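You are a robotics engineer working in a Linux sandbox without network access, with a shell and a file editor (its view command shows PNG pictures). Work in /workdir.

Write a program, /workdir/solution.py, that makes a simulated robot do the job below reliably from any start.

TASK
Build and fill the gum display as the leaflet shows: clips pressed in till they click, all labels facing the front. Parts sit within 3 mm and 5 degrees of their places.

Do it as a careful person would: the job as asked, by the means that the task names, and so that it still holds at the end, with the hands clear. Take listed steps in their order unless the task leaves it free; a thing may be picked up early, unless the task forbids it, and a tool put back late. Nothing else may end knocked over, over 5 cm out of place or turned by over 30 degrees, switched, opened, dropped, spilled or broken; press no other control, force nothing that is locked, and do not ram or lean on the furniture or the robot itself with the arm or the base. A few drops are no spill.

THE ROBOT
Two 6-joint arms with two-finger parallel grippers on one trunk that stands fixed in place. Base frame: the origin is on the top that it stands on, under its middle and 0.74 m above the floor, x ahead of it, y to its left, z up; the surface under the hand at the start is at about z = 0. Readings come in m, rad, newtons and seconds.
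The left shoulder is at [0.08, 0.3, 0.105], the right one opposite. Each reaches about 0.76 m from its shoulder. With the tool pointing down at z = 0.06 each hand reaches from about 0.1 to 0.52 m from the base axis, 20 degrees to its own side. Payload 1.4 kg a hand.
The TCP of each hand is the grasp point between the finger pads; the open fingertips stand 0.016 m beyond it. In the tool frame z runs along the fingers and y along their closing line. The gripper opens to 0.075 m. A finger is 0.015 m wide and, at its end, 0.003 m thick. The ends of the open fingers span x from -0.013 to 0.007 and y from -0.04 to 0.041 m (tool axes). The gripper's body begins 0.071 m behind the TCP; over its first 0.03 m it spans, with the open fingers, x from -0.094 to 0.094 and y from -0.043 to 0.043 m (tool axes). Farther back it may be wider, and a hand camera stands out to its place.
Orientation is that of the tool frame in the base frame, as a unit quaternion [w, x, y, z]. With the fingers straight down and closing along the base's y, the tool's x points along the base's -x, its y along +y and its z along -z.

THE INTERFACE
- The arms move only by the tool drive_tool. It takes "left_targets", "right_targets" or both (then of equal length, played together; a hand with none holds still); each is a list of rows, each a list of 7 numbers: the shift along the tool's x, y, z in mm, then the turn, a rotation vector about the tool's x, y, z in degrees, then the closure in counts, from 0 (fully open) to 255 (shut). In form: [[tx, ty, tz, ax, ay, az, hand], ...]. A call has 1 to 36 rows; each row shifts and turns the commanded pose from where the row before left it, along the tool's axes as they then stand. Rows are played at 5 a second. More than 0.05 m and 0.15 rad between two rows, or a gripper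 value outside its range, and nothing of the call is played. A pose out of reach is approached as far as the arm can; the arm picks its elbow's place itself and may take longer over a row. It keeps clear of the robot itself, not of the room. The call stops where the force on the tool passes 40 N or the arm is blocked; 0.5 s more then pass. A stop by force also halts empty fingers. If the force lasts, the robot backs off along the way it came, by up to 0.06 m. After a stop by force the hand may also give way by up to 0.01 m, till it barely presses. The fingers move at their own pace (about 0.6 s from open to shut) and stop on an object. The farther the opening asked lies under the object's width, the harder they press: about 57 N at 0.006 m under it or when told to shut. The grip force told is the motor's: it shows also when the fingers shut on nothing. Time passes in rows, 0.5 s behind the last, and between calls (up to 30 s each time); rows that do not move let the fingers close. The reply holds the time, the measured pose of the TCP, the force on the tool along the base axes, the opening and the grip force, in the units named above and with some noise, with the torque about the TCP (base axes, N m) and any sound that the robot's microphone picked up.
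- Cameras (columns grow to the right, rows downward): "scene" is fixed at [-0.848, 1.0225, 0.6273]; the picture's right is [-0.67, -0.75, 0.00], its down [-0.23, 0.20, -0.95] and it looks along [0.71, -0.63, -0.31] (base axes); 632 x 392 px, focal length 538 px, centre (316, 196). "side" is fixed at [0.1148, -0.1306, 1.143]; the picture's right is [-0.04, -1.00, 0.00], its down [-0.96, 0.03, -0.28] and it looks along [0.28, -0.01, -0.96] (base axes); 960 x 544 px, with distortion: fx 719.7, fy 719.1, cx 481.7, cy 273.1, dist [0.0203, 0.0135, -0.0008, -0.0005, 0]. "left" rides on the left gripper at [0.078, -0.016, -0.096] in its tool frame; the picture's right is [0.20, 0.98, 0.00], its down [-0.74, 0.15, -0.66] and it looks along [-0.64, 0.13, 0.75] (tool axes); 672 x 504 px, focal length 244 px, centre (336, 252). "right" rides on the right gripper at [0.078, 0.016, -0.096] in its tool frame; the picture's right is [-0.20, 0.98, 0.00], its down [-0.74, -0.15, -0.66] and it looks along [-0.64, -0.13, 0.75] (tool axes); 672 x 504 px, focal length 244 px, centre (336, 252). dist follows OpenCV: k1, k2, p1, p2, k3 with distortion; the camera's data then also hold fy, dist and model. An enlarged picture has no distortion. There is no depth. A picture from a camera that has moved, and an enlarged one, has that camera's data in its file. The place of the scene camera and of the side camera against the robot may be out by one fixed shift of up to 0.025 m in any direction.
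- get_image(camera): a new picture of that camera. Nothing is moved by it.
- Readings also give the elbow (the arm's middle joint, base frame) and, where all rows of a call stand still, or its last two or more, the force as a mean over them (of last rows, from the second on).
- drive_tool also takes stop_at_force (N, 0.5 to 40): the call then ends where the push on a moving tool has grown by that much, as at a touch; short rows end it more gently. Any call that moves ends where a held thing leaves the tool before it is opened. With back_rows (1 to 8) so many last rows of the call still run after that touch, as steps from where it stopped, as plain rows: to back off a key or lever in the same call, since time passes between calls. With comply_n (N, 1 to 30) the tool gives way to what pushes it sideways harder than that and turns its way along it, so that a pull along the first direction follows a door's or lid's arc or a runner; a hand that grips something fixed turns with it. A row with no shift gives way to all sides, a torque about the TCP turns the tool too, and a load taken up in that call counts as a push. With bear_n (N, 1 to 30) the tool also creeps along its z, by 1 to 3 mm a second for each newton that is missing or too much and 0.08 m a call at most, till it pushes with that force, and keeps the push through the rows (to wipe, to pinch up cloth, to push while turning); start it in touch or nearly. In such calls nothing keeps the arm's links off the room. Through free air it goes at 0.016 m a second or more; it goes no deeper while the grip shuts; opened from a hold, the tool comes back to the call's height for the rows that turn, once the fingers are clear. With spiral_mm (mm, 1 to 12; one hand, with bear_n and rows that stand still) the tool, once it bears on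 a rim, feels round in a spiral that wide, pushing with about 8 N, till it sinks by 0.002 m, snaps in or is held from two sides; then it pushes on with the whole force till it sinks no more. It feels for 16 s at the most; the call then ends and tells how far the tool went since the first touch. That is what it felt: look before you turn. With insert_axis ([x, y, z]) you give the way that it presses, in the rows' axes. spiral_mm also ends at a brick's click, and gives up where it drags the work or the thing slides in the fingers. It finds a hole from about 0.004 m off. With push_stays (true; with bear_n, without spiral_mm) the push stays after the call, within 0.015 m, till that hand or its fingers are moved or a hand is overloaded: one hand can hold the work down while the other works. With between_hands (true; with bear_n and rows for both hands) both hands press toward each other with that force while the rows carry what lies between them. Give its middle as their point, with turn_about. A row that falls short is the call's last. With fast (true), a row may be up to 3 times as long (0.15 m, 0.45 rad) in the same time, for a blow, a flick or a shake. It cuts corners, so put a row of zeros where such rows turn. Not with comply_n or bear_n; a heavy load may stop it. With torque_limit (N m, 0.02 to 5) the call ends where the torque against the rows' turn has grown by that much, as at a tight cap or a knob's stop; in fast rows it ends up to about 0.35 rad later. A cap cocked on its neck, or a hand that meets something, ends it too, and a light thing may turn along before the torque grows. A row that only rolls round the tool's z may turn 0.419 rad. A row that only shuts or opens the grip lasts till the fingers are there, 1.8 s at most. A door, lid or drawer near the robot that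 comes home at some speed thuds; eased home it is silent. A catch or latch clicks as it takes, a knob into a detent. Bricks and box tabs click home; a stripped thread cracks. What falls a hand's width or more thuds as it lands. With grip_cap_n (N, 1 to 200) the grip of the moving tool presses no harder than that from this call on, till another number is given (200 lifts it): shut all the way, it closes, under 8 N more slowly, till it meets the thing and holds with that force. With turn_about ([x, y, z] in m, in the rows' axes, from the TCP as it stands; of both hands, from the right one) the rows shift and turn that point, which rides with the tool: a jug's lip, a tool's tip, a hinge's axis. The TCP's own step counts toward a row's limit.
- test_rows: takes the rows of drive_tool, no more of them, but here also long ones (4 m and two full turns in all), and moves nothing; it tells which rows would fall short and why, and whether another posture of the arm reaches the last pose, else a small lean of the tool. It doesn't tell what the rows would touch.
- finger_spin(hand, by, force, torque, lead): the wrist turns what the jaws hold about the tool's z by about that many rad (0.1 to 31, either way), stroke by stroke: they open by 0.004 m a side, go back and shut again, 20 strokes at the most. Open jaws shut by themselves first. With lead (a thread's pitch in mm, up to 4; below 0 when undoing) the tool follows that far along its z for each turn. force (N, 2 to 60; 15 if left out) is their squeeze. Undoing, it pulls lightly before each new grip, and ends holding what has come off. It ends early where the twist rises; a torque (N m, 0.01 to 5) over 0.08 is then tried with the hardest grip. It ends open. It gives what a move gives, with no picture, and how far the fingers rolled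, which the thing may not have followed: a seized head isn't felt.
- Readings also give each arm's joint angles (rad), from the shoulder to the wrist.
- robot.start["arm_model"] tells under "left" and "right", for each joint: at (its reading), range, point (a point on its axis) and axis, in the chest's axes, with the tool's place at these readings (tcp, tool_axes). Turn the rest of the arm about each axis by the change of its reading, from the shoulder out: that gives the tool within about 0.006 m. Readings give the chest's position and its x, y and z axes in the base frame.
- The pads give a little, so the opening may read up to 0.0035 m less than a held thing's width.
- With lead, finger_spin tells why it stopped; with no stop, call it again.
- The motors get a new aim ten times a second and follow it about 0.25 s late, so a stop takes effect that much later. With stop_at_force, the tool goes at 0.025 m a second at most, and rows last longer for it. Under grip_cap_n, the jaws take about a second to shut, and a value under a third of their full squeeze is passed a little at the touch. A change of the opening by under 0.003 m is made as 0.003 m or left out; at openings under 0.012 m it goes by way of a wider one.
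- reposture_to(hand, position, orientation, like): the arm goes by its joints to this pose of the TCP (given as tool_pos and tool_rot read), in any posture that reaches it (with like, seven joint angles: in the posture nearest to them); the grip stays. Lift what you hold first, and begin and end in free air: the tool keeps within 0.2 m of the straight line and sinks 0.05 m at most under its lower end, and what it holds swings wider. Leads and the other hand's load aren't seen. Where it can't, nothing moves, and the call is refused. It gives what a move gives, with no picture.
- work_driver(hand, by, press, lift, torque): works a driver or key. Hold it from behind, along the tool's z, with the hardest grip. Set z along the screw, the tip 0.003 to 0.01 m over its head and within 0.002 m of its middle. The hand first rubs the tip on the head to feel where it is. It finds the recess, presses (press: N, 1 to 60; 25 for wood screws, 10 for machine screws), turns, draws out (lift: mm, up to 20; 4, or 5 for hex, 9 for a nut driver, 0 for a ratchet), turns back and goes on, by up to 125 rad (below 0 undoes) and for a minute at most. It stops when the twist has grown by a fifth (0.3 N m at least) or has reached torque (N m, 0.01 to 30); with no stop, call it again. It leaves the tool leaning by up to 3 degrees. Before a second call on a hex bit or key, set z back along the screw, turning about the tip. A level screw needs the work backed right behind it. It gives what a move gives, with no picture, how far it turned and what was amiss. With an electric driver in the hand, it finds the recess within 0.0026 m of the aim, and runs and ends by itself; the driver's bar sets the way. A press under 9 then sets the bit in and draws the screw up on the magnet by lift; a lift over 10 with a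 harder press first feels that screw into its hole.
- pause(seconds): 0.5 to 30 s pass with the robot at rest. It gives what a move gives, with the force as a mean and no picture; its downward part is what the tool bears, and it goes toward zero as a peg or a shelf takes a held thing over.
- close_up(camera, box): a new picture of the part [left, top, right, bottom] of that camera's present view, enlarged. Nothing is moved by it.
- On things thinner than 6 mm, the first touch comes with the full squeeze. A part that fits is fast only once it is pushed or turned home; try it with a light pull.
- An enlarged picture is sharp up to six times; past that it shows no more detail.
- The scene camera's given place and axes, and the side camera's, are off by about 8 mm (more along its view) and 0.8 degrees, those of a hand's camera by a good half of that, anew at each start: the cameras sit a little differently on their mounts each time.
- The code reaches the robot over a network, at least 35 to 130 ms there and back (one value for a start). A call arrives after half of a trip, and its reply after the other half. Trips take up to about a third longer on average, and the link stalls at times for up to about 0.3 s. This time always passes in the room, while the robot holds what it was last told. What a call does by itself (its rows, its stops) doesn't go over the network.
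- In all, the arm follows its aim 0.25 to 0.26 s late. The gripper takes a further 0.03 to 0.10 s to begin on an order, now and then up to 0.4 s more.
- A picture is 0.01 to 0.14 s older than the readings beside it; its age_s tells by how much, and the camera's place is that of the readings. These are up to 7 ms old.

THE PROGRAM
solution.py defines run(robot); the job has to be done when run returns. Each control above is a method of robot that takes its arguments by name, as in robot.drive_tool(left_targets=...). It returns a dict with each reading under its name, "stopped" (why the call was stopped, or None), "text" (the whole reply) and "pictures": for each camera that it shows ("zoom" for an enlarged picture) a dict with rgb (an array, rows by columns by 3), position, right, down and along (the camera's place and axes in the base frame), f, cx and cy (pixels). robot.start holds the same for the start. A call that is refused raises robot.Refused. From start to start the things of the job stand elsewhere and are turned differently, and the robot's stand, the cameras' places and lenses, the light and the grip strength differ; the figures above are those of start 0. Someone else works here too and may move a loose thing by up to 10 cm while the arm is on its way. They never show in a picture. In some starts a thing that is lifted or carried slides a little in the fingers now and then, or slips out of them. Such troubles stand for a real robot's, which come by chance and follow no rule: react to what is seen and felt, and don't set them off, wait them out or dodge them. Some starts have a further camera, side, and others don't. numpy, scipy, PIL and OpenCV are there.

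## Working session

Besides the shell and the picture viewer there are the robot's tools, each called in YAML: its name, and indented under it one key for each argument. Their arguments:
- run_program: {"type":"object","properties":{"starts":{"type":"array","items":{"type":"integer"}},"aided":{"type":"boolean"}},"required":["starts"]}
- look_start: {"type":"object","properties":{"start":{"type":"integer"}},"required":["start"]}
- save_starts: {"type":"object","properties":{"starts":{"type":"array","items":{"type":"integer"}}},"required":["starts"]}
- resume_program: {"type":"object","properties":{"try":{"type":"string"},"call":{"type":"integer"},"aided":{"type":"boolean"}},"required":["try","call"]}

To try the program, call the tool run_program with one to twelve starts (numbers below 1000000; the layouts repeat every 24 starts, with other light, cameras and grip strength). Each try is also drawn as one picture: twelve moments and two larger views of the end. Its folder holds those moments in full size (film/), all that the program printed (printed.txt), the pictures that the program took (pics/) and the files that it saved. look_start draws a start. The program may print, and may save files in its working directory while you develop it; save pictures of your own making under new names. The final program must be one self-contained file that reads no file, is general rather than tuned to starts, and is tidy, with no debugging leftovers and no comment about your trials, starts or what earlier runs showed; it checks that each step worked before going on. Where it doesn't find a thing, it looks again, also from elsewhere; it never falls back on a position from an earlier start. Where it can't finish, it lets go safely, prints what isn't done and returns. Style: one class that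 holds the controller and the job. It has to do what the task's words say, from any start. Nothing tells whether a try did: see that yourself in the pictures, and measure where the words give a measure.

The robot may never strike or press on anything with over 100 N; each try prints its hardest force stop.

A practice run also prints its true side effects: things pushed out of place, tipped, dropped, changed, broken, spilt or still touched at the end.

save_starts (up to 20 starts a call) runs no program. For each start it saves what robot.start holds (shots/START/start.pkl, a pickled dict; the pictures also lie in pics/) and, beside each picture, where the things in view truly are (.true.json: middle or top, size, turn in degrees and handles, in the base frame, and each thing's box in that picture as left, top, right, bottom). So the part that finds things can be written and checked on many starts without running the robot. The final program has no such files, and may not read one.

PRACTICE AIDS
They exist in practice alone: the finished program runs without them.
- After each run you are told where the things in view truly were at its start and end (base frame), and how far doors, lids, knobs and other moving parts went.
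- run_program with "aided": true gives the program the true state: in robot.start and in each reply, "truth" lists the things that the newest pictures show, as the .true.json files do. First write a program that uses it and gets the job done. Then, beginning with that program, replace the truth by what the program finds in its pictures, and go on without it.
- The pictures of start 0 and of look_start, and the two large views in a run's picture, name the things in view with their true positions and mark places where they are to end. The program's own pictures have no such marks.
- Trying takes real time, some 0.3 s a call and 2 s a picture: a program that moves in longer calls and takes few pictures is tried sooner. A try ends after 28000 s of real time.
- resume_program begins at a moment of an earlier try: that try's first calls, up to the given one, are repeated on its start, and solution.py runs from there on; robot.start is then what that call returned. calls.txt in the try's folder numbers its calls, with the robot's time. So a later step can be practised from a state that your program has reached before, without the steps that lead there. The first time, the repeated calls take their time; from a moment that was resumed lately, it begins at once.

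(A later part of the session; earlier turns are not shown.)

```bash
cd /workdir && ls && cat mk.sh && wc -l src/*.py
```

```text
arms.pkl
ba.py
basefit.pkl
basefit.py
cal.pkl
cases_base.pkl
cases_divider.pkl
cases_pot.pkl
cases_pusher.pkl
cases_rail.pkl
cases_sign.pkl
cases_ticket.pkl
data.py
dump.py
dv.py
found.pkl
grect.py
kin0.py
kinfit.py
mk.sh
mont.py
old
pics
rect.py
runs
shots
solution.py
src
start0
t1.py
t2.py
t3.py
t_mount.py
tab.py
tr.py
v
cat src/a_geo.py src/b_shapes.py src/c_vision.py src/g_find.py src/d_cal.py src/e_space.py src/f_grips.py src/h_plan.py src/i_job.py "$@" > ${OUT:-solution.py}
   181 src/a_geo.py
   205 src/b_shapes.py
   276 src/c_vision.py
    60 src/d_cal.py
    29 src/dev.py
    40 src/e1.py
    18 src/e2.py
    18 src/e3.py
   193 src/e_space.py
   120 src/f_grips.py
    75 src/g_find.py
    80 src/h_plan.py
   614 src/i_job.py
    47 src/kin.py
     2 src/r_all.py
     2 src/r_survey.py
    25 src/vis0.py
    21 src/x1.py
    53 src/x2.py
    23 src/x3.py
    86 src/x_exp.py
    64 src/z_dev.py
  2232 total
```

```bash
cd /workdir && cat src/a_geo.py src/b_shapes.py
```

```text
"""Builds and fills the gum display with two arms, guided by the hand cameras."""

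from itertools import product
from types import SimpleNamespace as Record

import cv2
import numpy as np
from scipy.spatial import ConvexHull
from scipy.spatial.distance import cdist
from scipy.spatial.transform import Rotation

MM = 1e-3
DEG = np.pi / 180
X, Y, Z = np.eye(3)


# ---------------------------------------------------------------- poses

def rot(vector):
    """Rotation matrices of rotation vectors, for any leading shape."""
    vector = np.asarray(vector, float)
    return Rotation.from_rotvec(vector.reshape(-1, 3)).as_matrix().reshape(vector.shape + (3,))


def rotvec(R):
    return Rotation.from_matrix(R.reshape(-1, 3, 3)).as_rotvec().reshape(R.shape[:-1])


def pose(R=np.eye(3), p=(0, 0, 0)):
    R, p = np.asarray(R), np.asarray(p)
    T = np.zeros(np.broadcast_shapes(R.shape[:-2], p.shape[:-1]) + (4, 4))
    T[..., :3, :3], T[..., :3, 3], T[..., 3, 3] = R, p, 1
    return T


def shift(p):
    return pose(p=p)


def turn(axis, angle, p=(0, 0, 0)):
    """Poses at p that are turned about the coordinate axis with this number."""
    angle = np.asarray(angle, float)
    i, j = (axis + 1) % 3, (axis + 2) % 3
    R = np.zeros(angle.shape + (3, 3))
    R[..., axis, axis] = 1
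    R[..., i, i] = R[..., j, j] = np.cos(angle)
    R[..., j, i] = np.sin(angle)
    R[..., i, j] = -R[..., j, i]
    return pose(R, p)


def inv(T):
    R = np.swapaxes(T[..., :3, :3], -1, -2)
    return pose(R, -(R @ T[..., :3, 3:])[..., 0])


def apply(T, points):
    """Points carried by one pose, or by each of many."""
    if T.ndim == 2:
        return np.asarray(points) @ T[:3, :3].T + T[:3, 3]
    return points @ np.swapaxes(T[..., :3, :3], -1, -2) + T[..., None, :3, 3]


def norm(v):
    return np.linalg.norm(v, axis=-1)


def unit(v):
    return v / np.maximum(norm(v), 1e-12)[..., None]


def dot(a, b):
    return (a * b).sum(-1)


def gap(A, B, point=(0, 0, 0)):
    """Shift of a body's point and the body's turn that lead from pose B to pose A."""
    moved = ((A - B) @ np.append(point, 1))[..., :3]
    return np.concatenate([moved, rotvec(A[..., :3, :3] @ np.swapaxes(B[..., :3, :3], -1, -2))], -1)


def nudge(T, step, point=(0, 0, 0)):
    """The inverse of gap: pose T, turned about its point and shifted."""
    centre = apply(T, point)
    return pose(rot(step[..., 3:]), centre + step[..., :3]) @ shift(-centre) @ T


def spread(shifts, turns, axes=np.eye(3)):
    """Covariance of a pose from its deviations (mm, degrees) along the given axes."""
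    root = np.kron(np.eye(2), axes) * np.r_[np.ones(3) * shifts * MM, np.ones(3) * turns * DEG]
    return root @ root.T


# ---------------------------------------------------------------- the arms

SIDE = {"left": 1.0, "right": -1.0}
OTHER = {"left": "right", "right": "left"}
UPPER_ARM = 0.264
FOREARM = np.array([0.245, 0, 0.06])
WRIST_LINK = 0.074
SHOULDER_OUT = 0.02
WRIST_TO_TCP = np.array([0.044, 0, 0.1663])
JOINT_LOW = np.array([-2.5, -1.53, 0.3, -1.535, -1.535, -2.059])
JOINT_HIGH = np.array([2.5, 2.05, 3.05, 1.535, 1.535, 2.059])
JOINT_STIFFNESS = np.array([80.0, 80, 80, 10, 10, 10])
FULL_OPENING = 0.075
FINGER_TIP = 0.0157
POINT_DOWN = turn(1, np.pi)


def arm_root(hand):
    return np.array([0.06, 0.3 * SIDE[hand], 0.105])


def links(hand, q):
    """Frames of the upper arm, the forearm, the wrist link and the tool."""
    upper = turn(2, q[..., 0], arm_root(hand)) @ turn(1, q[..., 1], SHOULDER_OUT * X)
    fore = upper @ turn(1, q[..., 2] - np.pi / 2, UPPER_ARM * Z)
    wrist = fore @ turn(1, q[..., 3] - np.pi / 2, FOREARM)
    tool = wrist @ turn(0, -q[..., 4], -WRIST_LINK * Z) @ POINT_DOWN @ turn(2, q[..., 5])
    return upper, fore, wrist, tool @ shift(WRIST_TO_TCP)


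def forward(hand, q):
    return links(hand, q)[3]


def inverse(hand, T):
    """Joint angles, elbow up, of tool poses; NaN where the arm is too short."""
    R = T[..., :3, :3]
    wrist = T[..., :3, 3] - R @ WRIST_TO_TCP - arm_root(hand)
    yaw = np.arctan2(wrist[..., 1], wrist[..., 0])
    c, s = np.cos(yaw)[..., None], np.sin(yaw)[..., None]
    ahead, across = c * R[..., 0, :] + s * R[..., 1, :], c * R[..., 1, :] - s * R[..., 0, :]
    pitch = np.arctan2(-ahead[..., 2], -R[..., 2, 2])
    out = np.hypot(wrist[..., 0], wrist[..., 1]) - SHOULDER_OUT + WRIST_LINK * np.sin(pitch)
    up = wrist[..., 2] + WRIST_LINK * np.cos(pitch)
    fore = norm(FOREARM)
    cosine = (out ** 2 + up ** 2 - UPPER_ARM ** 2 - fore ** 2) / (2 * UPPER_ARM * fore)
    bend = np.arccos(np.where(abs(cosine) <= 1, cosine, np.nan))
    shoulder = np.arctan2(out, up) - np.arctan2(fore * np.sin(bend), UPPER_ARM + fore * cosine)
    elbow = bend + np.arctan2(FOREARM[2], FOREARM[0])
    return np.stack([yaw, shoulder, elbow, pitch + np.pi - shoulder - elbow,
                     -np.arcsin(across[..., 2].clip(-1, 1)),
                     np.arctan2(across[..., 0], across[..., 1])], -1)


def slack(q):
    """How far the joints are from their nearest limit; negative where out of reach."""
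    return np.nan_to_num(np.minimum(q - JOINT_LOW, JOINT_HIGH - q).min(-1), nan=-1.0)


def jacobian(hand, q, point=(0, 0, 0)):
    return gap(forward(hand, q + 1e-5 * np.eye(6)), forward(hand, q), point).T / 1e-5


def lean_per_newton(hand, q, point):
    """How far the soft joints' aim must lie beyond a posture to press a point of the tool down with 1 N."""
    rise = (forward(hand, q[..., None, :] + 1e-5 * np.eye(6)) - forward(hand, q[..., None, :]))[..., 2, :] / 1e-5
    return -(dot(rise[..., :3], point[..., None, :]) + rise[..., 3]) / JOINT_STIFFNESS


def weight_torques(q):
    """Rough torques (N m) of the arm's own weight at its joints."""
    fore, pitch = q[..., 1] + q[..., 2] - np.pi / 2, q[..., 1:4].sum(-1) - np.pi
    torques = np.zeros(q.shape)
    torques[..., 4] = -0.5 * np.cos(pitch) * np.sin(q[..., 4])
    torques[..., 3] = 0.2 * np.cos(pitch) - (0.95 + 0.5 * np.cos(q[..., 4])) * np.sin(pitch)
    torques[..., 2] = torques[..., 3] + 4.5 * np.cos(fore) + 1.3 * np.sin(fore)
    torques[..., 1] = torques[..., 2] + 7.6 * np.sin(q[..., 1])
    return torques


def nominal_mount(hand):
    """Pose of a hand's camera in its tool frame, as the readings have it."""
    side = SIDE[hand]
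    along = unit(np.array([-0.643, 0.1325 * side, 0.7544]))
    right = unit(np.cross(along, Z))
    return pose(np.c_[right, np.cross(along, right), along], [0.078, -0.016 * side, -0.096])


# ---------------------------------------------------------------- shapes (built in mm)

def block(xs, ys, zs):
    return np.array(list(product(xs, ys, zs)), float)


def slab(length, width, low, high, x=0.0, y=0.0):
    return block((x - length / 2, x + length / 2), (y - width / 2, y + width / 2), (low, high))


FOOT_HEIGHT = 4.8


def foot(length, width, chamfer=1.2):
    return np.r_[slab(length, width, chamfer, FOOT_HEIGHT), slab(length - 2 * chamfer, width - 2 * chamfer, 0, 0)[::2]]


def lathe(profile, sides=36):
    angles = np.arange(sides) * 2 * np.pi / sides
    return np.array([[r * np.cos(a), r * np.sin(a), z] for r, z in profile for a in angles])


def edge_samples(a, b, normals, spans, outward, kind, step, lift=(0, 0, 0)):
    """Rows of: point, tangent, two face normals, two face spans, outward, probe point, kind."""
    a, b = np.asarray(a, float), np.asarray(b, float)
    count = max(1, round(norm(b - a) / step))
    points = a + np.outer((np.arange(count) + 0.5) / count, b - a)
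    fixed = np.r_[unit(b - a), np.ravel(normals), np.ravel(spans) * MM, unit(np.asarray(outward, float))]
    return np.c_[points * MM, np.tile(fixed, (count, 1)), (points + lift) * MM, np.full(count, kind)]


PLAIN, TINTED, BORDER, FLOOR = range(4)


def solid_edges(vertices, kind, step):
    """Edge samples of a convex solid."""
    hull = ConvexHull(vertices)
    rows = []
    for i, (corners, neighbours) in enumerate(zip(hull.simplices, hull.neighbors)):
        for k, j in enumerate(neighbours):
            faces = hull.equations[[i, j]]
            a, b = vertices[np.delete(corners, k)]
            if j < i or faces[0, :3] @ faces[1, :3] > 0.9999 or norm(b - a) < 0.7 * step:
                continue
            along, spans = unit(b - a), []
            for face in faces:
                reach = vertices[abs(vertices @ face[:3] + face[3]) < 0.05] - a
                reach -= np.outer(reach @ along, along)
                spans.append(reach[norm(reach).argmax()])
            rows.append(edge_samples(a, b, faces[:, :3], spans, faces[:, :3].sum(0), kind, step))
    return rows


def print_edge(a, b, normal, outward, step=3):
    """Edge samples of the border of a printed patch."""
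    wide = 20 * np.asarray(outward, float)
    return edge_samples(a, b, [normal, normal], [wide, wide], outward, BORDER, step, 0.5 * normal)


def hole_edges(x, y, length, width, top, depth, floor=True):
    rows = []
    for normal, along, reach, half in ((X, Y, length, width), (Y, X, width, length)):
        for wall in (normal, -normal):
            middle = np.array([x, y, top]) - wall * reach / 2
            a, b = middle - along * (half / 2 - 1), middle + along * (half / 2 - 1)
            down = -depth * Z
            rows.append(edge_samples(a, b, [Z, wall], [-20 * wall, down], -wall, BORDER, 4))
            if floor:
                rows.append(edge_samples(a + down, b + down, [Z, wall], [10 * wall, -down], wall,
                                         FLOOR, 4, 3 * wall - down))
    return rows


def half_spaces(vertices):
    return np.unique(ConvexHull(vertices).equations.round(6), axis=0) * [1, 1, 1, MM]


def make_shape(tinted, plain=(), marks=(), step=3):
    """A union of convex solids; the tinted ones have the colour that the thing is known by."""
    solids = [*tinted, *plain]
    rows = list(marks)
    for k, solid in enumerate(solids):
        rows += solid_edges(solid, TINTED if k < len(tinted) else PLAIN, step)
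    corners = np.concatenate(solids) * MM
    centre = (corners.min(0) + corners.max(0)) / 2
    return Record(edges=np.concatenate(rows), hulls=[half_spaces(s) for s in solids],
                  solids=[s * MM for s in solids], tinted=len(tinted), corners=corners, centre=centre,
                  radius=norm(corners - centre).max())


BASE_TOP = 14.0
POCKET_DEPTH = 4.7
SOCKET_TOP = 38.0
SOCKET_Y = 92.0
POST_X = (-66.0, 66.0)
LANE_X = {"mint": -66.0, "strawberry": 0.0, "lemon": 66.0}
DIVIDER_X = (-99.0, -33.0, 33.0, 99.0)
DIVIDER_Y, PUSHER_Y, RAIL_Y, TICKET_Y = 10.0, 59.0, -62.0, -90.0
POT_Y = (19.75, -30.75)
POT_RADIUS = 23.2
LABEL_Z = (23.0, 55.5)
LABEL_HALF_ANGLE = 60 * DEG


def base_shape():
    pockets = [(x, DIVIDER_Y, 14, 120) for x in DIVIDER_X] + [(0, RAIL_Y, 212, 14)]
    pockets += [(x, *rest) for x in LANE_X.values() for rest in ((PUSHER_Y, 30, 24), (TICKET_Y, 48, 14))]
    marks = [row for x, y, length, width in pockets
             for row in hole_edges(x, y, length + 1.1, width + 1.1, BASE_TOP, POCKET_DEPTH)]
    marks += [row for x in POST_X for row in hole_edges(x, SOCKET_Y, 10.8, 10.8, SOCKET_TOP, 20, False)]
    sockets = [slab(18.8, 18.8, BASE_TOP, SOCKET_TOP, x, SOCKET_Y) for x in POST_X]
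    return make_shape([slab(236, 212, 0, BASE_TOP), *sockets], marks=marks, step=4)


def divider_shape():
    radius = 7.8
    blade = np.array([[side * (60 - radius + radius * np.cos(a)), y, 40 - radius + radius * np.sin(a)]
                      for side in (-1, 1) for y in (-1.3, 1.3) for a in np.linspace(0, np.pi / 2, 5)])
    return make_shape([foot(120, 14), np.r_[blade, block((-60, 60), (-1.3, 1.3), [FOOT_HEIGHT])]])


def rail_shape():
    return make_shape([foot(212, 14), slab(212, 2.5, FOOT_HEIGHT, 26)])


def ticket_shape():
    return make_shape([foot(48, 14), slab(47.7, 3.4, FOOT_HEIGHT, 31, 0, 0.9)], step=2)


def pusher_shape():
    coil = lathe([(8, -7), (8, 7)], 16)[:, [2, 0, 1]] + 13 * Z
    return make_shape([foot(30, 24), slab(29.7, 2.4, FOOT_HEIGHT, 58, 0, -10.8)], [coil], step=2)


def radial(angle):
    """Level directions at these angles from the front."""
    return np.stack([np.sin(angle), -np.cos(angle), 0 * angle], -1)


def pot_shape():
    marks, (low, high) = [], np.outer(LABEL_Z, Z)
    for middle in (0, np.pi):
        out = radial(middle + np.linspace(-1, 1, 13) * LABEL_HALF_ANGLE)
        marks += [print_edge(POT_RADIUS * n + low, POT_RADIUS * n + high, n, side * np.cross(Z, n), 1.5)
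                  for n, side in ((out[0], -1), (out[-1], 1))]
        marks += [print_edge(POT_RADIUS * a + height, POT_RADIUS * b + height, unit(a + b), way)
                  for a, b in zip(out, out[1:]) for height, way in ((low, -Z), (high, Z))]
    lid = lathe([(22.5, 59.7), (22.5, 75.3), (22.3, 75.8), (21.8, 76)])
    body = lathe([(20.2, 0), (21.7, 0.4), (22.8, 1.5), (POT_RADIUS, 3), (POT_RADIUS, 55.7), (22, 59.7)])
    return make_shape([lid], [body], marks)


def sign_shape():
    posts = [slab(10, 10, 0, 122, x) for x in POST_X]
    return make_shape([slab(190, 0.4, 121, 170, 0, -1.7)], [slab(190, 3.4, 121, 170, 0, 0.2), *posts])


def leaflet_shape():
    board = apply(turn(0, 55 * DEG, 3 * Z), block((-210, 210), (0, 297), (-3, 0)))
    return make_shape([board, block((-210, 210), (0, 150), (0, 3))], step=10)


FINGER_SECTIONS = ((15.7, 5.0, -6.7, 0, 2.85, 2.0), (-11.8, 6.4, -27.7, 0, 6.6, 5.0),
                   (-31.7, 6.2, -47.2, 1.8, 15.0, 12.0), (-51, 7.4, -92, 3.4, 27, 20), (-62, 7.5, -95, 3.6, 27, 20))


def finger_solids(opening, count=4):
    """Both fingers from their sections: z, the two ends in x, the inner face, the outer at each end."""
    solids = []
    for side in (1, -1):
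        rings = [np.array([[x0, inner, z], [x1, inner, z], [x0, y0, z], [x1, y1, z]]) + Y * opening / MM / 2
                 for z, x0, x1, inner, y0, y1 in FINGER_SECTIONS[:count + 1]]
        solids += [np.r_[a, b] * [1, side, 1] for a, b in zip(rings, rings[1:])]
    return solids


def fingers_shape(opening):
    shape = make_shape(finger_solids(opening, 2), step=1)
    height, slope = shape.edges[:, 2], shape.edges[:, 5]
    shape.edges, shape.centre = shape.edges[(height > -0.03) & ((abs(slope) > 0.1) | (height > 0))], np.zeros(3)
    return shape


def gripper_solids(opening):
    reach = max(44, opening / MM / 2 + 28)
    solids = [*finger_solids(opening), block((8, -95), (-reach, reach), (-62, -71)),
              block((8, -95), (-44, 44), (-71, -88)), block((-15, -73), (-29, 29), (-88, -200))]
    return [solid * MM for solid in solids]


def rest_poses(shape):
    """The ways in which a shape can lie on the table, with its centre over the origin."""
    weight = np.average([solid.mean(0) for solid in shape.solids], 0, [ConvexHull(s).volume for s in shape.solids])
    planes, poses = half_spaces(shape.corners / MM), []
    for plane in planes:
        normal = plane[:3]
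        beneath = weight - normal * (normal @ weight + plane[3])
        along = unit(X - normal * normal[0]) if abs(normal[0]) < 0.9 else Z
        R = np.array([along, np.cross(along, normal), -normal])
        ring = beneath + 2.5 * MM * np.r_[R[:2], -R[:2]]
        if (ring @ planes[:, :3].T + planes[:, 3]).max() < 1e-6:
            poses.append(pose(R, [*-(R @ shape.centre)[:2], -plane[3]]))
    return poses
```

```bash
cd /workdir && cat src/c_vision.py src/g_find.py src/d_cal.py
```

```text
# ---------------------------------------------------------------- vision

def project(view, points):
    """Pixels of points that are given in the camera's frame."""
    return points[..., :2] / np.maximum(points[..., 2:], 1e-3) * view.focal + view.centre


def rays(view, pixels):
    """Directions, in the view's outer frame, in which pixels look."""
    flat = (np.asarray(pixels, float) - view.centre) / view.focal
    return np.concatenate([flat, np.ones(flat.shape[:-1] + (1,))], -1) @ view.pose[:3, :3].T


def on_level(view, pixels, height):
    ray, eye = rays(view, pixels), view.pose[:3, 3]
    return eye + ray * (height - eye[2]) / np.minimum(ray[..., 2:], -1e-3)


def in_picture(view, pixels, border=3):
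    return ((pixels > border) & (pixels < np.array(view.rgb.shape[1::-1]) - 1 - border)).all(-1)


def sample(image, pixels):
    grid = pixels.reshape(len(pixels), -1, 2).astype(np.float32)
    values = cv2.remap(image, grid, None, cv2.INTER_LINEAR, borderMode=cv2.BORDER_REPLICATE)
    return values.reshape(pixels.shape[:-1] + image.shape[2:])


def blur(image, sigma):
    if sigma > 4 and min(image.shape[:2]) > 16:
        small = cv2.resize(image, None, fx=0.5, fy=0.5, interpolation=cv2.INTER_AREA)
        return cv2.resize(blur(small, sigma / 2), image.shape[1::-1])
    return cv2.GaussianBlur(image, (0, 0), sigma)


def paint(view, solids):
    """Marks the pixels that convex solids cover, with a margin round them."""
    mask, near = np.zeros(view.rgb.shape[:2], np.uint8), 0.01
    for solid in solids:
        points = apply(inv(view.pose), solid)
        front, back = points[points[:, 2] > near], points[points[:, 2] <= near]
        if len(front):
            share = (front[:, None, 2:] - near) / (front[:, None, 2:] - back[:, 2:])
            cuts = (front[:, None] + share * (back - front[:, None])).reshape(-1, 3)
            pixels = project(view, np.r_[front, cuts]).clip(-2e4, 2e4)
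            cv2.fillConvexPoly(mask, cv2.convexHull(pixels.round().astype(np.int32)), 1)
    return cv2.dilate(mask, np.ones((2 * round(view.focal / 75) + 1,) * 2))


def behind(hull, eye, points, grow=-1e-4):
    """Whether a convex solid lies between the eye and each point."""
    start = hull[:, :3] @ eye + hull[:, 3] - grow
    rate = (points - eye) @ hull[:, :3].T
    cross = -start / np.where(abs(rate) < 1e-12, 1e-12, rate)
    return np.where(rate <= -1e-12, cross, 0).max(1) < np.where(rate > -1e-12, cross, 1).min(1).clip(max=1)


def tones(view):
    """Lightness, redness and blueness of each pixel against the table's colour."""
    if view.tones is None:
        ratio = np.log((blur(view.rgb, 0.7) / view.table + 0.06) / 1.06).astype(np.float32)
        red, green, blue = cv2.split(ratio)
        view.tones = (red + green + blue) / 3, red - green, blue - green
    return view.tones


def above(value, level, width):
    return np.clip((value - level) / width + 0.5, 0, 1)


def colour_map(view, colour):
    """How much each pixel looks like the named colour, from 0 to 1."""
    light, red, blue = tones(view)
    rules = {
        "table": lambda: above(-abs(blue - red / 2), -0.09, 0.05) * above(-abs(red), -0.09, 0.05) * above(light, -0.5, 0.2),
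        "white": lambda: above(blue - red / 2 + 0.2 * light.clip(0, 0.3), 0.065, 0.07)
        * above(light, -0.55, 0.2) * above(-abs(red), -0.2, 0.1),
        "grey": lambda: above(blue - red / 2, 0.14, 0.08) * above(-abs(red + 0.08), -0.14, 0.08)
        * above(-light, 0.1, 0.15) * above(light, -0.85, 0.2),
        "dark": lambda: above(-light, 0.6, 1.2),
        "black": lambda: above(-light, 0.72, 0.35) * above(-abs(red + 0.05), -0.22, 0.1),
        "teal": lambda: above(-red, 0.4, 0.3) * above(-abs(blue - 0.22), -0.22, 0.1),
        "other": lambda: 1 - colour_map(view, "table"),
        "mint": lambda: above(-red, 0.35, 0.3) * above(-blue, 0.0, 0.1),
        "strawberry": lambda: above(red, 0.22, 0.2) * above(blue, 0.12, 0.1),
        "lemon": lambda: above(-blue - red, 0.33, 0.3) * above(red, -0.15, 0.1),
        "brown": lambda: above(red, 0.14, 0.1) * above(-blue, 0.06, 0.1) * above(blue + red, -0.25, 0.15),
    }
    if colour not in view.maps:
        view.maps[colour] = rules[colour]().astype(np.float32)
    return view.maps[colour]


def outline(shape, T, view, blockers):
    """The edge samples of a shape at pose T that a view shows, with their pixels and normals."""
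    to_camera = inv(view.pose) @ T
    eye = inv(to_camera)[:3, 3]
    edges = shape.edges
    facing = [dot(edges[:, k:k + 3], eye - edges[:, :3]) > 0 for k in (6, 9)]
    kind = edges[:, 24]
    rim = (facing[0] ^ facing[1]) & (kind != FLOOR)
    sharp = (dot(edges[:, 6:9], edges[:, 9:12]) < 0.8) | (kind == BORDER)
    seen = apply(to_camera, edges[:, :3])
    pixels = project(view, seen)
    keep = (rim | facing[0] & facing[1] & sharp) & (seen[:, 2] > 0.02) & in_picture(view, pixels)
    for hull in shape.hulls + [hull @ T for hull in blockers]:
        keep[keep] = ~behind(hull, eye, edges[keep, 21:24])
    edges, pixels, rim, kind, depth = edges[keep], pixels[keep], rim[keep], kind[keep], seen[keep, 2]

    def moved(vectors):
        return project(view, apply(to_camera, edges[:, :3] + vectors)) - pixels

    along = moved(1e-4 * edges[:, 3:6])
    normals = unit(along)[:, ::-1] * [1, -1]
    normals *= np.where(dot(normals, moved(1e-4 * edges[:, 18:21])) < 0, -1, 1)[:, None]
    narrow = np.any([front[keep] & (abs(dot(normals, moved(edges[:, k:k + 3]))) < 2.5)
                     for front, k in zip(facing, (12, 15))], 0)
    signed = rim & (kind == TINTED)
    beyond = eye + 3 * rays(view, pixels + 2 * normals) @ T[:3, :3]
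    for hull in shape.hulls[:shape.tinted]:
        signed[signed] = ~behind(hull, eye, beyond[signed])
    keep = (rim | ~narrow) & (norm(along) * depth > 0.25e-4 * view.focal)
    return Record(points=edges[keep, :3], pixels=pixels[keep], normals=normals[keep], rim=rim[keep],
                  signed=(signed | (kind >= BORDER))[keep], view=view)


def thinned(lines, count):
    pick = np.linspace(0, len(lines.points) - 1, min(count, len(lines.points))).astype(int)
    return Record(**{k: v if k == "view" else v[pick] for k, v in vars(lines).items()})


def line_jacobian(lines, T, centre):
    """How far each edge sample moves along its normal (pixels) as the pose is nudged."""
    view = lines.view
    points = apply(T, lines.points)
    seen = apply(inv(view.pose), points)
    slope = np.c_[lines.normals, -dot(lines.normals, seen[:, :2]) / seen[:, 2]] * view.focal / seen[:, 2:]
    slope = slope @ view.pose[:3, :3].T
    return np.c_[slope, np.cross(points - apply(T, centre), slope)]


def contrast_image(view):
    """Brightness and two stretched colour differences, in units of the table's brightness."""
    if "contrast" not in view.maps:
        mix = np.array([[0.33, 0.34, 0.33], [0.9, -0.9, 0], [-0.6, -0.6, 1.2]]) / view.table
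        view.maps["contrast"] = blur(cv2.transform(view.rgb, mix), 0.7)
    return view.maps["contrast"]


def edge_field(view, colour):
    """Thin edges by their doubled direction, and the slope of a colour's map."""
    if "edges" not in view.maps:
        image = contrast_image(view)
        dx, dy = cv2.Sobel(image, -1, 1, 0) / 8, cv2.Sobel(image, -1, 0, 1) / 8
        total = np.ones((1, 3), np.float32)
        cosine, sine = cv2.transform(dx * dx - dy * dy, total), cv2.transform(2 * dx * dy, total)
        power, angle = cv2.cartToPolar(cosine, sine)
        strength = np.sqrt(power)
        gx, gy = cv2.polarToCart(strength * 4000, angle / 2)
        ridge = cv2.Canny(gx.astype(np.int16), gy.astype(np.int16), 24, 24, L2gradient=True) > 0
        weight = ridge / (power + (0.008 + 0.014 * image[..., 0].clip(0, 1)) ** 2)
        view.maps["edges"] = [cosine * weight, sine * weight]
    tint = colour_map(view, colour)
    return cv2.merge(view.maps["edges"] + [cv2.Sobel(tint, -1, 1, 0) / 8, cv2.Sobel(tint, -1, 0, 1) / 8])


def search(shape, field, guess, prior, view, blockers, rng):
    """Coarse-to-fine random search for the pose whose edges agree best with the picture."""
    root = np.linalg.cholesky(prior)
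    steps = 1.3 * rng.standard_normal((900, 6))
    steps[0] = 0
    best, sigma = guess, None
    while sigma is None or sigma > 0.9:
        lines = thinned(outline(shape, best, view, blockers), 160)
        if len(lines.points) < 6:
            break
        J = line_jacobian(lines, best, shape.centre) @ root
        motion = J.T @ J / len(J)
        if sigma is None:
            sigma = np.clip(np.sqrt(np.trace(motion)) / 3, 1.6, 14)
        else:
            jitter = np.linalg.cholesky(np.linalg.inv(motion / sigma ** 2 + 6 * np.eye(6)))
            noise = rng.standard_normal((16 * len(steps), 6)) @ jitter.T
            steps = np.r_[steps, np.repeat(steps, 16, 0) + noise * rng.uniform(0.3, 1.5, (len(noise), 1))]
        poses = nudge(guess, steps @ root.T, shape.centre)
        pixels = project(view, apply(inv(view.pose) @ poses, lines.points))
        low = np.maximum(pixels.min((0, 1)) - 3 * sigma, 0).astype(int)
        high = np.minimum(pixels.max((0, 1)) + 3 * sigma + 2, 1e4).astype(int)
        patch = np.tanh(blur(field[low[1]:high[1], low[0]:high[0]], sigma) * np.float32(2.5 * sigma))
        nx, ny = lines.normals.T
        wanted = np.c_[nx * nx - ny * ny, 2 * nx * ny, -1.5 * lines.normals * lines.signed[:, None]]
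        agreement = np.einsum("hnc,nc->hn", sample(patch, pixels - low), wanted.astype(np.float32))
        score = (agreement * in_picture(view, pixels, 0)).mean(1) - 0.004 * dot(steps, steps)
        order = np.argsort(-score)[:20]
        steps, best = steps[order], poses[order[0]]
        sigma /= 1.35
    return best


def nearest_edges(lines, reach):
    """Offset along each normal to the likeliest edge nearby, and how clear that edge is."""
    offsets = np.arange(-reach - 1.5, reach + 1.51, 0.5)
    across = lines.pixels[:, None] + lines.normals[:, None] * offsets[:, None]
    along = (lines.normals[:, ::-1] * [1, -1])[:, None]
    profile = sum(sample(contrast_image(lines.view), across + k * along) for k in (-1.5, 0, 1.5)) / 3
    slope = norm(profile[:, 2:] - profile[:, :-2])
    before, middle, after, offsets = slope[:, :-2], slope[:, 1:-1], slope[:, 2:], offsets[2:-2]
    floor = 0.006 + 0.012 * profile[..., 0].mean(1, keepdims=True).clip(0, 1)
    clarity = ((middle >= before) & (middle >= after)) * middle ** 2 / (middle ** 2 + floor ** 2)
    pick = np.arange(len(slope)), (clarity * middle ** 0.3 * np.exp(-(offsets / reach) ** 2)).argmax(1)
    bend = np.minimum(before[pick] - 2 * middle[pick] + after[pick], -1e-9)
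    return offsets[pick[1]] + (0.25 * (before[pick] - after[pick]) / bend).clip(-0.3, 0.3), clarity[pick]


def refine(shape, start, guess, prior, view, blockers):
    """Robust least-squares fit of a shape's edges, held to the guess by the prior."""
    T, stiffness = start, np.linalg.inv(prior)
    for reach in (4, 3, 2.5, 2, 2):
        lines = outline(shape, T, view, blockers)
        if len(lines.points) < 12:
            return Record(pose=guess, quality=0.0, covariance=prior)
        J = line_jacobian(lines, T, shape.centre)
        offset, clarity = nearest_edges(lines, reach)
        scale = np.maximum(reach / 2.5, 0.3 * MM * norm(J[:, :3]))
        pull, step = stiffness @ gap(guess, T, shape.centre), np.zeros(6)
        for _ in range(5):
            weight = clarity / (1 + ((offset - J @ step) / scale) ** 2) ** 2 / scale ** 2
            information = J.T @ (J * weight[:, None]) + stiffness
            step = np.linalg.solve(information, J.T @ (weight * offset) + pull)
        T = nudge(T, step, shape.centre)
    quality = np.mean(clarity * np.exp(-0.5 * ((offset - J @ step) / scale) ** 2))
    return Record(pose=T, quality=quality, covariance=np.linalg.inv(information))


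def label_turn(T, view, colour, blockers):
    """The turn of a pot about its axis that brings its two labels to where the picture has their colour."""
    angles, turns = np.arange(0, 360, 3) * DEG, np.arange(-90, 90, 1.5) * DEG
    eye, normals = apply(inv(T), view.pose[:3, 3]), np.tile(radial(angles), (9, 1))
    points = (POT_RADIUS * normals + np.outer(np.linspace(*LABEL_Z, 11)[1:-1].repeat(len(angles)), Z)) * MM
    pixels = project(view, apply(inv(view.pose) @ T, points))
    weights = (dot(normals, unit(eye - points)) - 0.05).clip(0) * in_picture(view, pixels)
    for hull in blockers:
        weights *= ~behind(hull @ T, eye, points)
    evidence = (weights * (sample(colour_map(view, colour), pixels) - 0.3)).reshape(9, -1).sum(0)
    labelled = above(np.cos(2 * (angles - turns[:, None])), np.cos(2 * LABEL_HALF_ANGLE), 0.3)
    return turn(2, turns[np.argmax(labelled @ evidence - 0.2 * turns ** 2)])


def table_colour(views):
    """The yellowest of the colours that fill much of the table in these pictures."""
    logs = []
    for view in views:
        grid = np.mgrid[0:view.rgb.shape[1]:4, 0:view.rgb.shape[0] * 2 // 3:4].reshape(2, -1).T
        x, y, _ = on_level(view, grid, 0).T
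        column, row = grid[(x > 0.05) & (x < 0.5) & (abs(y) < 0.55)].T
        logs.append(np.log(blur(view.rgb, 1.5)[row, column] + 1))
    logs = np.concatenate(logs)
    logs = logs[logs[:, 1] > np.median(logs[:, 1]) - 0.4]
    hues = logs[:, ::2] - logs[:, 1:2]
    seeds = hues[::max(1, len(hues) // 400)]
    near = cdist(seeds, hues) < 0.025
    common = near.sum(1) > 0.4 * near.sum(1).max()
    hue = seeds[np.where(common, seeds[:, 0] - seeds[:, 1], -9).argmax()]
    for _ in range(8):
        near = norm(hues - hue) < 0.035
        hue = hues[near].mean(0)
    return np.exp(np.median(logs[near], 0)) - 1


def exposed(table, rgb):
    """The table's colour at the exposure of this picture."""
    ratio = np.log((blur(rgb, 1.5)[::4, ::4].reshape(-1, 3) + 1) / (table + 1))
    alike = (np.ptp(ratio, axis=1) < 0.05) & (abs(ratio[:, 1]) < 0.5)
    return table * np.exp(np.percentile(ratio[alike, 1], 55)) if alike.mean() > 0.03 else table


def level_grid(centre, counts, cell):
    steps = [np.arange(-count, count + 1) * cell for count in counts]
    return centre + np.stack(np.meshgrid(*steps, 0, indexing="ij"), -1)[:, :, 0]


def from_above(view, colour, grid):
    """For each point of a grid: how much it has the colour, how much it is not bare table, and if it shows."""
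    seen = apply(inv(view.pose), grid)
    pixels = project(view, seen)
    shown = in_picture(view, pixels) & (seen[..., 2] > 0.02) & (sample(view.covered, pixels) == 0)
    tint, other = (sample(colour_map(view, name), pixels) * shown for name in (colour, "other"))
    return np.float32([tint, np.maximum(tint, 0.4 * other), shown])


def spots(kind, views, centre, reach):
    """Places, the likeliest first, where the views agree on a patch of this kind's colour."""
    cell = kind.shape.radius / 7
    middle = np.concatenate(kind.shape.solids[:kind.shape.tinted]).mean(0)
    found, distinct = [], []
    for height in np.unique((apply(kind.rests, middle[None])[:, 0, 2] / cell / 3).round()) * cell * 3:
        grid = level_grid(centre + height * Z, np.ceil(np.divide(reach, cell)), cell)
        tint, other, shown = sum(from_above(view, kind.colour, grid) for view in views)
        peak = blur(tint / (shown + 0.1 * len(views)), 1.5) - blur(other, 6) / (blur(shown, 6) + 0.01)
        tops = (peak == cv2.dilate(peak, np.ones((5, 5)))) & (peak > -0.1) & (tint > 0.2 * shown)
        found += zip(peak[tops], grid[tops])
    for _, spot in sorted(found, key=lambda item: -item[0]):
        if all(norm((spot - other)[:2]) > 2.5 * cell for other in distinct):
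            distinct.append(spot)
    return distinct


def silhouettes(shape, poses, eye, spot, cell, size):
    """For each pose, the tinted part of a shape and a ring round all of it, as cast on a level grid."""
    ray = [apply(poses, solid) - eye for solid in shape.solids]
    flat = [eye - spot + r * (spot[2] - eye[2]) / np.minimum(r[..., 2:], -0.01) for r in ray]
    corners = [(2 * points[..., 1::-1] / cell + size).astype(np.int32) for points in flat]
    drawn = np.zeros((len(poses), 2 * size, 2 * size, 2), np.uint8)
    for k, far_to_near in enumerate(np.argsort([-norm(r.mean(1)) for r in ray], 0).T.tolist()):
        for number in far_to_near:
            cv2.fillConvexPoly(drawn[k], cv2.convexHull(corners[number][k]), (255 * (number < shape.tinted), 255))
    inside, whole = cv2.split(cv2.resize(np.concatenate(drawn), None, fx=0.5, fy=0.5, interpolation=cv2.INTER_AREA))
    ring = cv2.dilate(whole, np.ones((5, 5))) - whole
    return (np.float32([inside, ring]).reshape(2, len(poses), -1) / 255) ** 2


def match(kind, views, spot):
    """How well each resting pose's silhouette fits near a spot (up to 1), and where it fits best."""
    cell, half, slide = kind.shape.radius / 12, 18, 7
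    size, poses = 2 * half + 1, shift(spot * [1, 1, 0]) @ kind.rests
    grid = level_grid(spot, [half + slide] * 2, cell)
    eyes = np.array([view.pose[:3, 3] for view in views])
    sharpness = (eyes[:, 2] - spot[2]).clip(1e-3) / norm(eyes - spot) ** 2
    patches = np.array([from_above(view, kind.colour, grid) for view in views])
    evidence, area, doubt = 0, 0, 1e-6
    for k in np.argsort(-sharpness * patches[:, 2, half:-half, half:-half].sum((1, 2)))[:6]:
        inside, ring = silhouettes(kind.shape, poses, eyes[k], spot, cell, size)
        windows = np.lib.stride_tricks.sliding_window_view(patches[k], (size, size), (1, 2))
        tint, other, shown = windows.reshape(3, -1, size * size).swapaxes(1, 2)
        seen, clutter = inside @ shown, ring @ (other + 0.5 * (1 - shown)) / (ring.sum(1)[:, None] + 1)
        evidence += sharpness[k] * (inside @ tint - 1.2 * seen * clutter)
        area += sharpness[k] * seen
        doubt = max(doubt, 0.2 * sharpness[k] * inside.sum(1).max())
    score = evidence / (area + doubt)
    return score.max(1), shift(level_grid(np.zeros(3), [slide] * 2, cell).reshape(-1, 3)[score.argmax(1)]) @ poses


def likeliest(scores, poses, count):
    """The best of these poses that differ clearly in how they are turned."""
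    chosen = []
    for k in np.argsort(-scores):
        if len(chosen) < count and all(norm(gap(poses[k], other)[3:]) > 0.6 for other in chosen):
            chosen.append(poses[k])
    return chosen


# ---------------------------------------------------------------- the arms' own errors

# Deviations to expect of: joint offsets, sag per N m, play, and the camera's seat against its first fit.
ERROR_SPREAD = np.r_[[2.0] * 6, 0.08, 0.1, 0.3, 0.3, 0.1, 0.1, 0.15, 0.15] * DEG


def true_joints(errors, q):
    """Where the joints really stand at these readings."""
    values = errors[..., None, :14] * ERROR_SPREAD
    torque = weight_torques(np.atleast_2d(q))[..., 1:5]
    true = q + values[..., :6]
    true[..., 1:5] += values[..., 6:10] * (torque - [2, 4, 0, 0]) + values[..., 10:] * np.tanh(torque / 0.1)
    return true if q.ndim > 1 else true[..., 0, :]


def read_joints(errors, true):
    """The readings at which the joints really stand like this."""
    q = true
    for _ in range(3):
        q = q + true - true_joints(errors, q)
    return q


def true_mount(arm, errors):
    return inv(nudge(arm.fingers.pose, errors[..., 14:] @ arm.fingers.root.T)) @ nominal_mount(arm.hand)


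def calibrate(arms, sightings, base):
    """Fits each arm's errors and the base's pose to all sightings of the base; returns that pose."""
    def misfit(x):
        parts = [x[:, 3:]]
        for k, arm in enumerate(arms.values()):
            errors, own = x[:, 3 + 20 * k:23 + 20 * k], [s for s in sightings if s.hand == arm.hand]
            if own:
                q, seen, weights = (np.array([getattr(s, name) for s in own]) for name in ("q", "seen", "weights"))
                found = forward(arm.hand, true_joints(errors, q)) @ true_mount(arm, errors)[:, None] @ seen
                wrong = gap(found, (base @ turn(2, x[:, 2] * DEG, x[:, :3] * [MM, MM, 0]))[:, None])
                wrong = (weights @ wrong[..., None])[..., 0]
                parts.append((wrong / np.sqrt(1 + dot(wrong, wrong)[0, :, None] / tolerance)).reshape(len(x), -1))
        return np.concatenate(parts, 1)

    x = np.concatenate([np.zeros(3), *(arm.errors for arm in arms.values())])
    for tolerance in (1e3, 100, 30, 15, 15):
        rows = misfit(x + 1e-3 * np.eye(44, 43, -1))
        x -= np.linalg.lstsq((rows[1:] - rows[0]).T / 1e-3, rows[0], rcond=None)[0]
    for arm, errors in zip(arms.values(), x[3:].reshape(2, 20)):
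        arm.errors, arm.mount = errors, true_mount(arm, errors)
    return base @ turn(2, x[2] * DEG, x[:3] * [MM, MM, 0])


def sighting(view, fit, centre):
    """A fit of the base, kept in the camera's frame and weighted by how far it can be trusted."""
    lever = np.eye(6)
    lever[:3, 3:] = np.cross(fit.pose[:3, :3] @ centre, np.eye(3)).T
    J = jacobian(view.hand, view.q, apply(inv(forward(view.hand, view.q)), fit.pose[:3, 3]))
    covariance = 4 * lever @ fit.covariance @ lever.T + (0.07 * DEG) ** 2 * J @ J.T + spread(0.3, 0.05)
    return Record(hand=view.hand, q=view.q, seen=inv(view.pose) @ fit.pose,
                  weights=np.linalg.inv(np.linalg.cholesky(covariance)))
```

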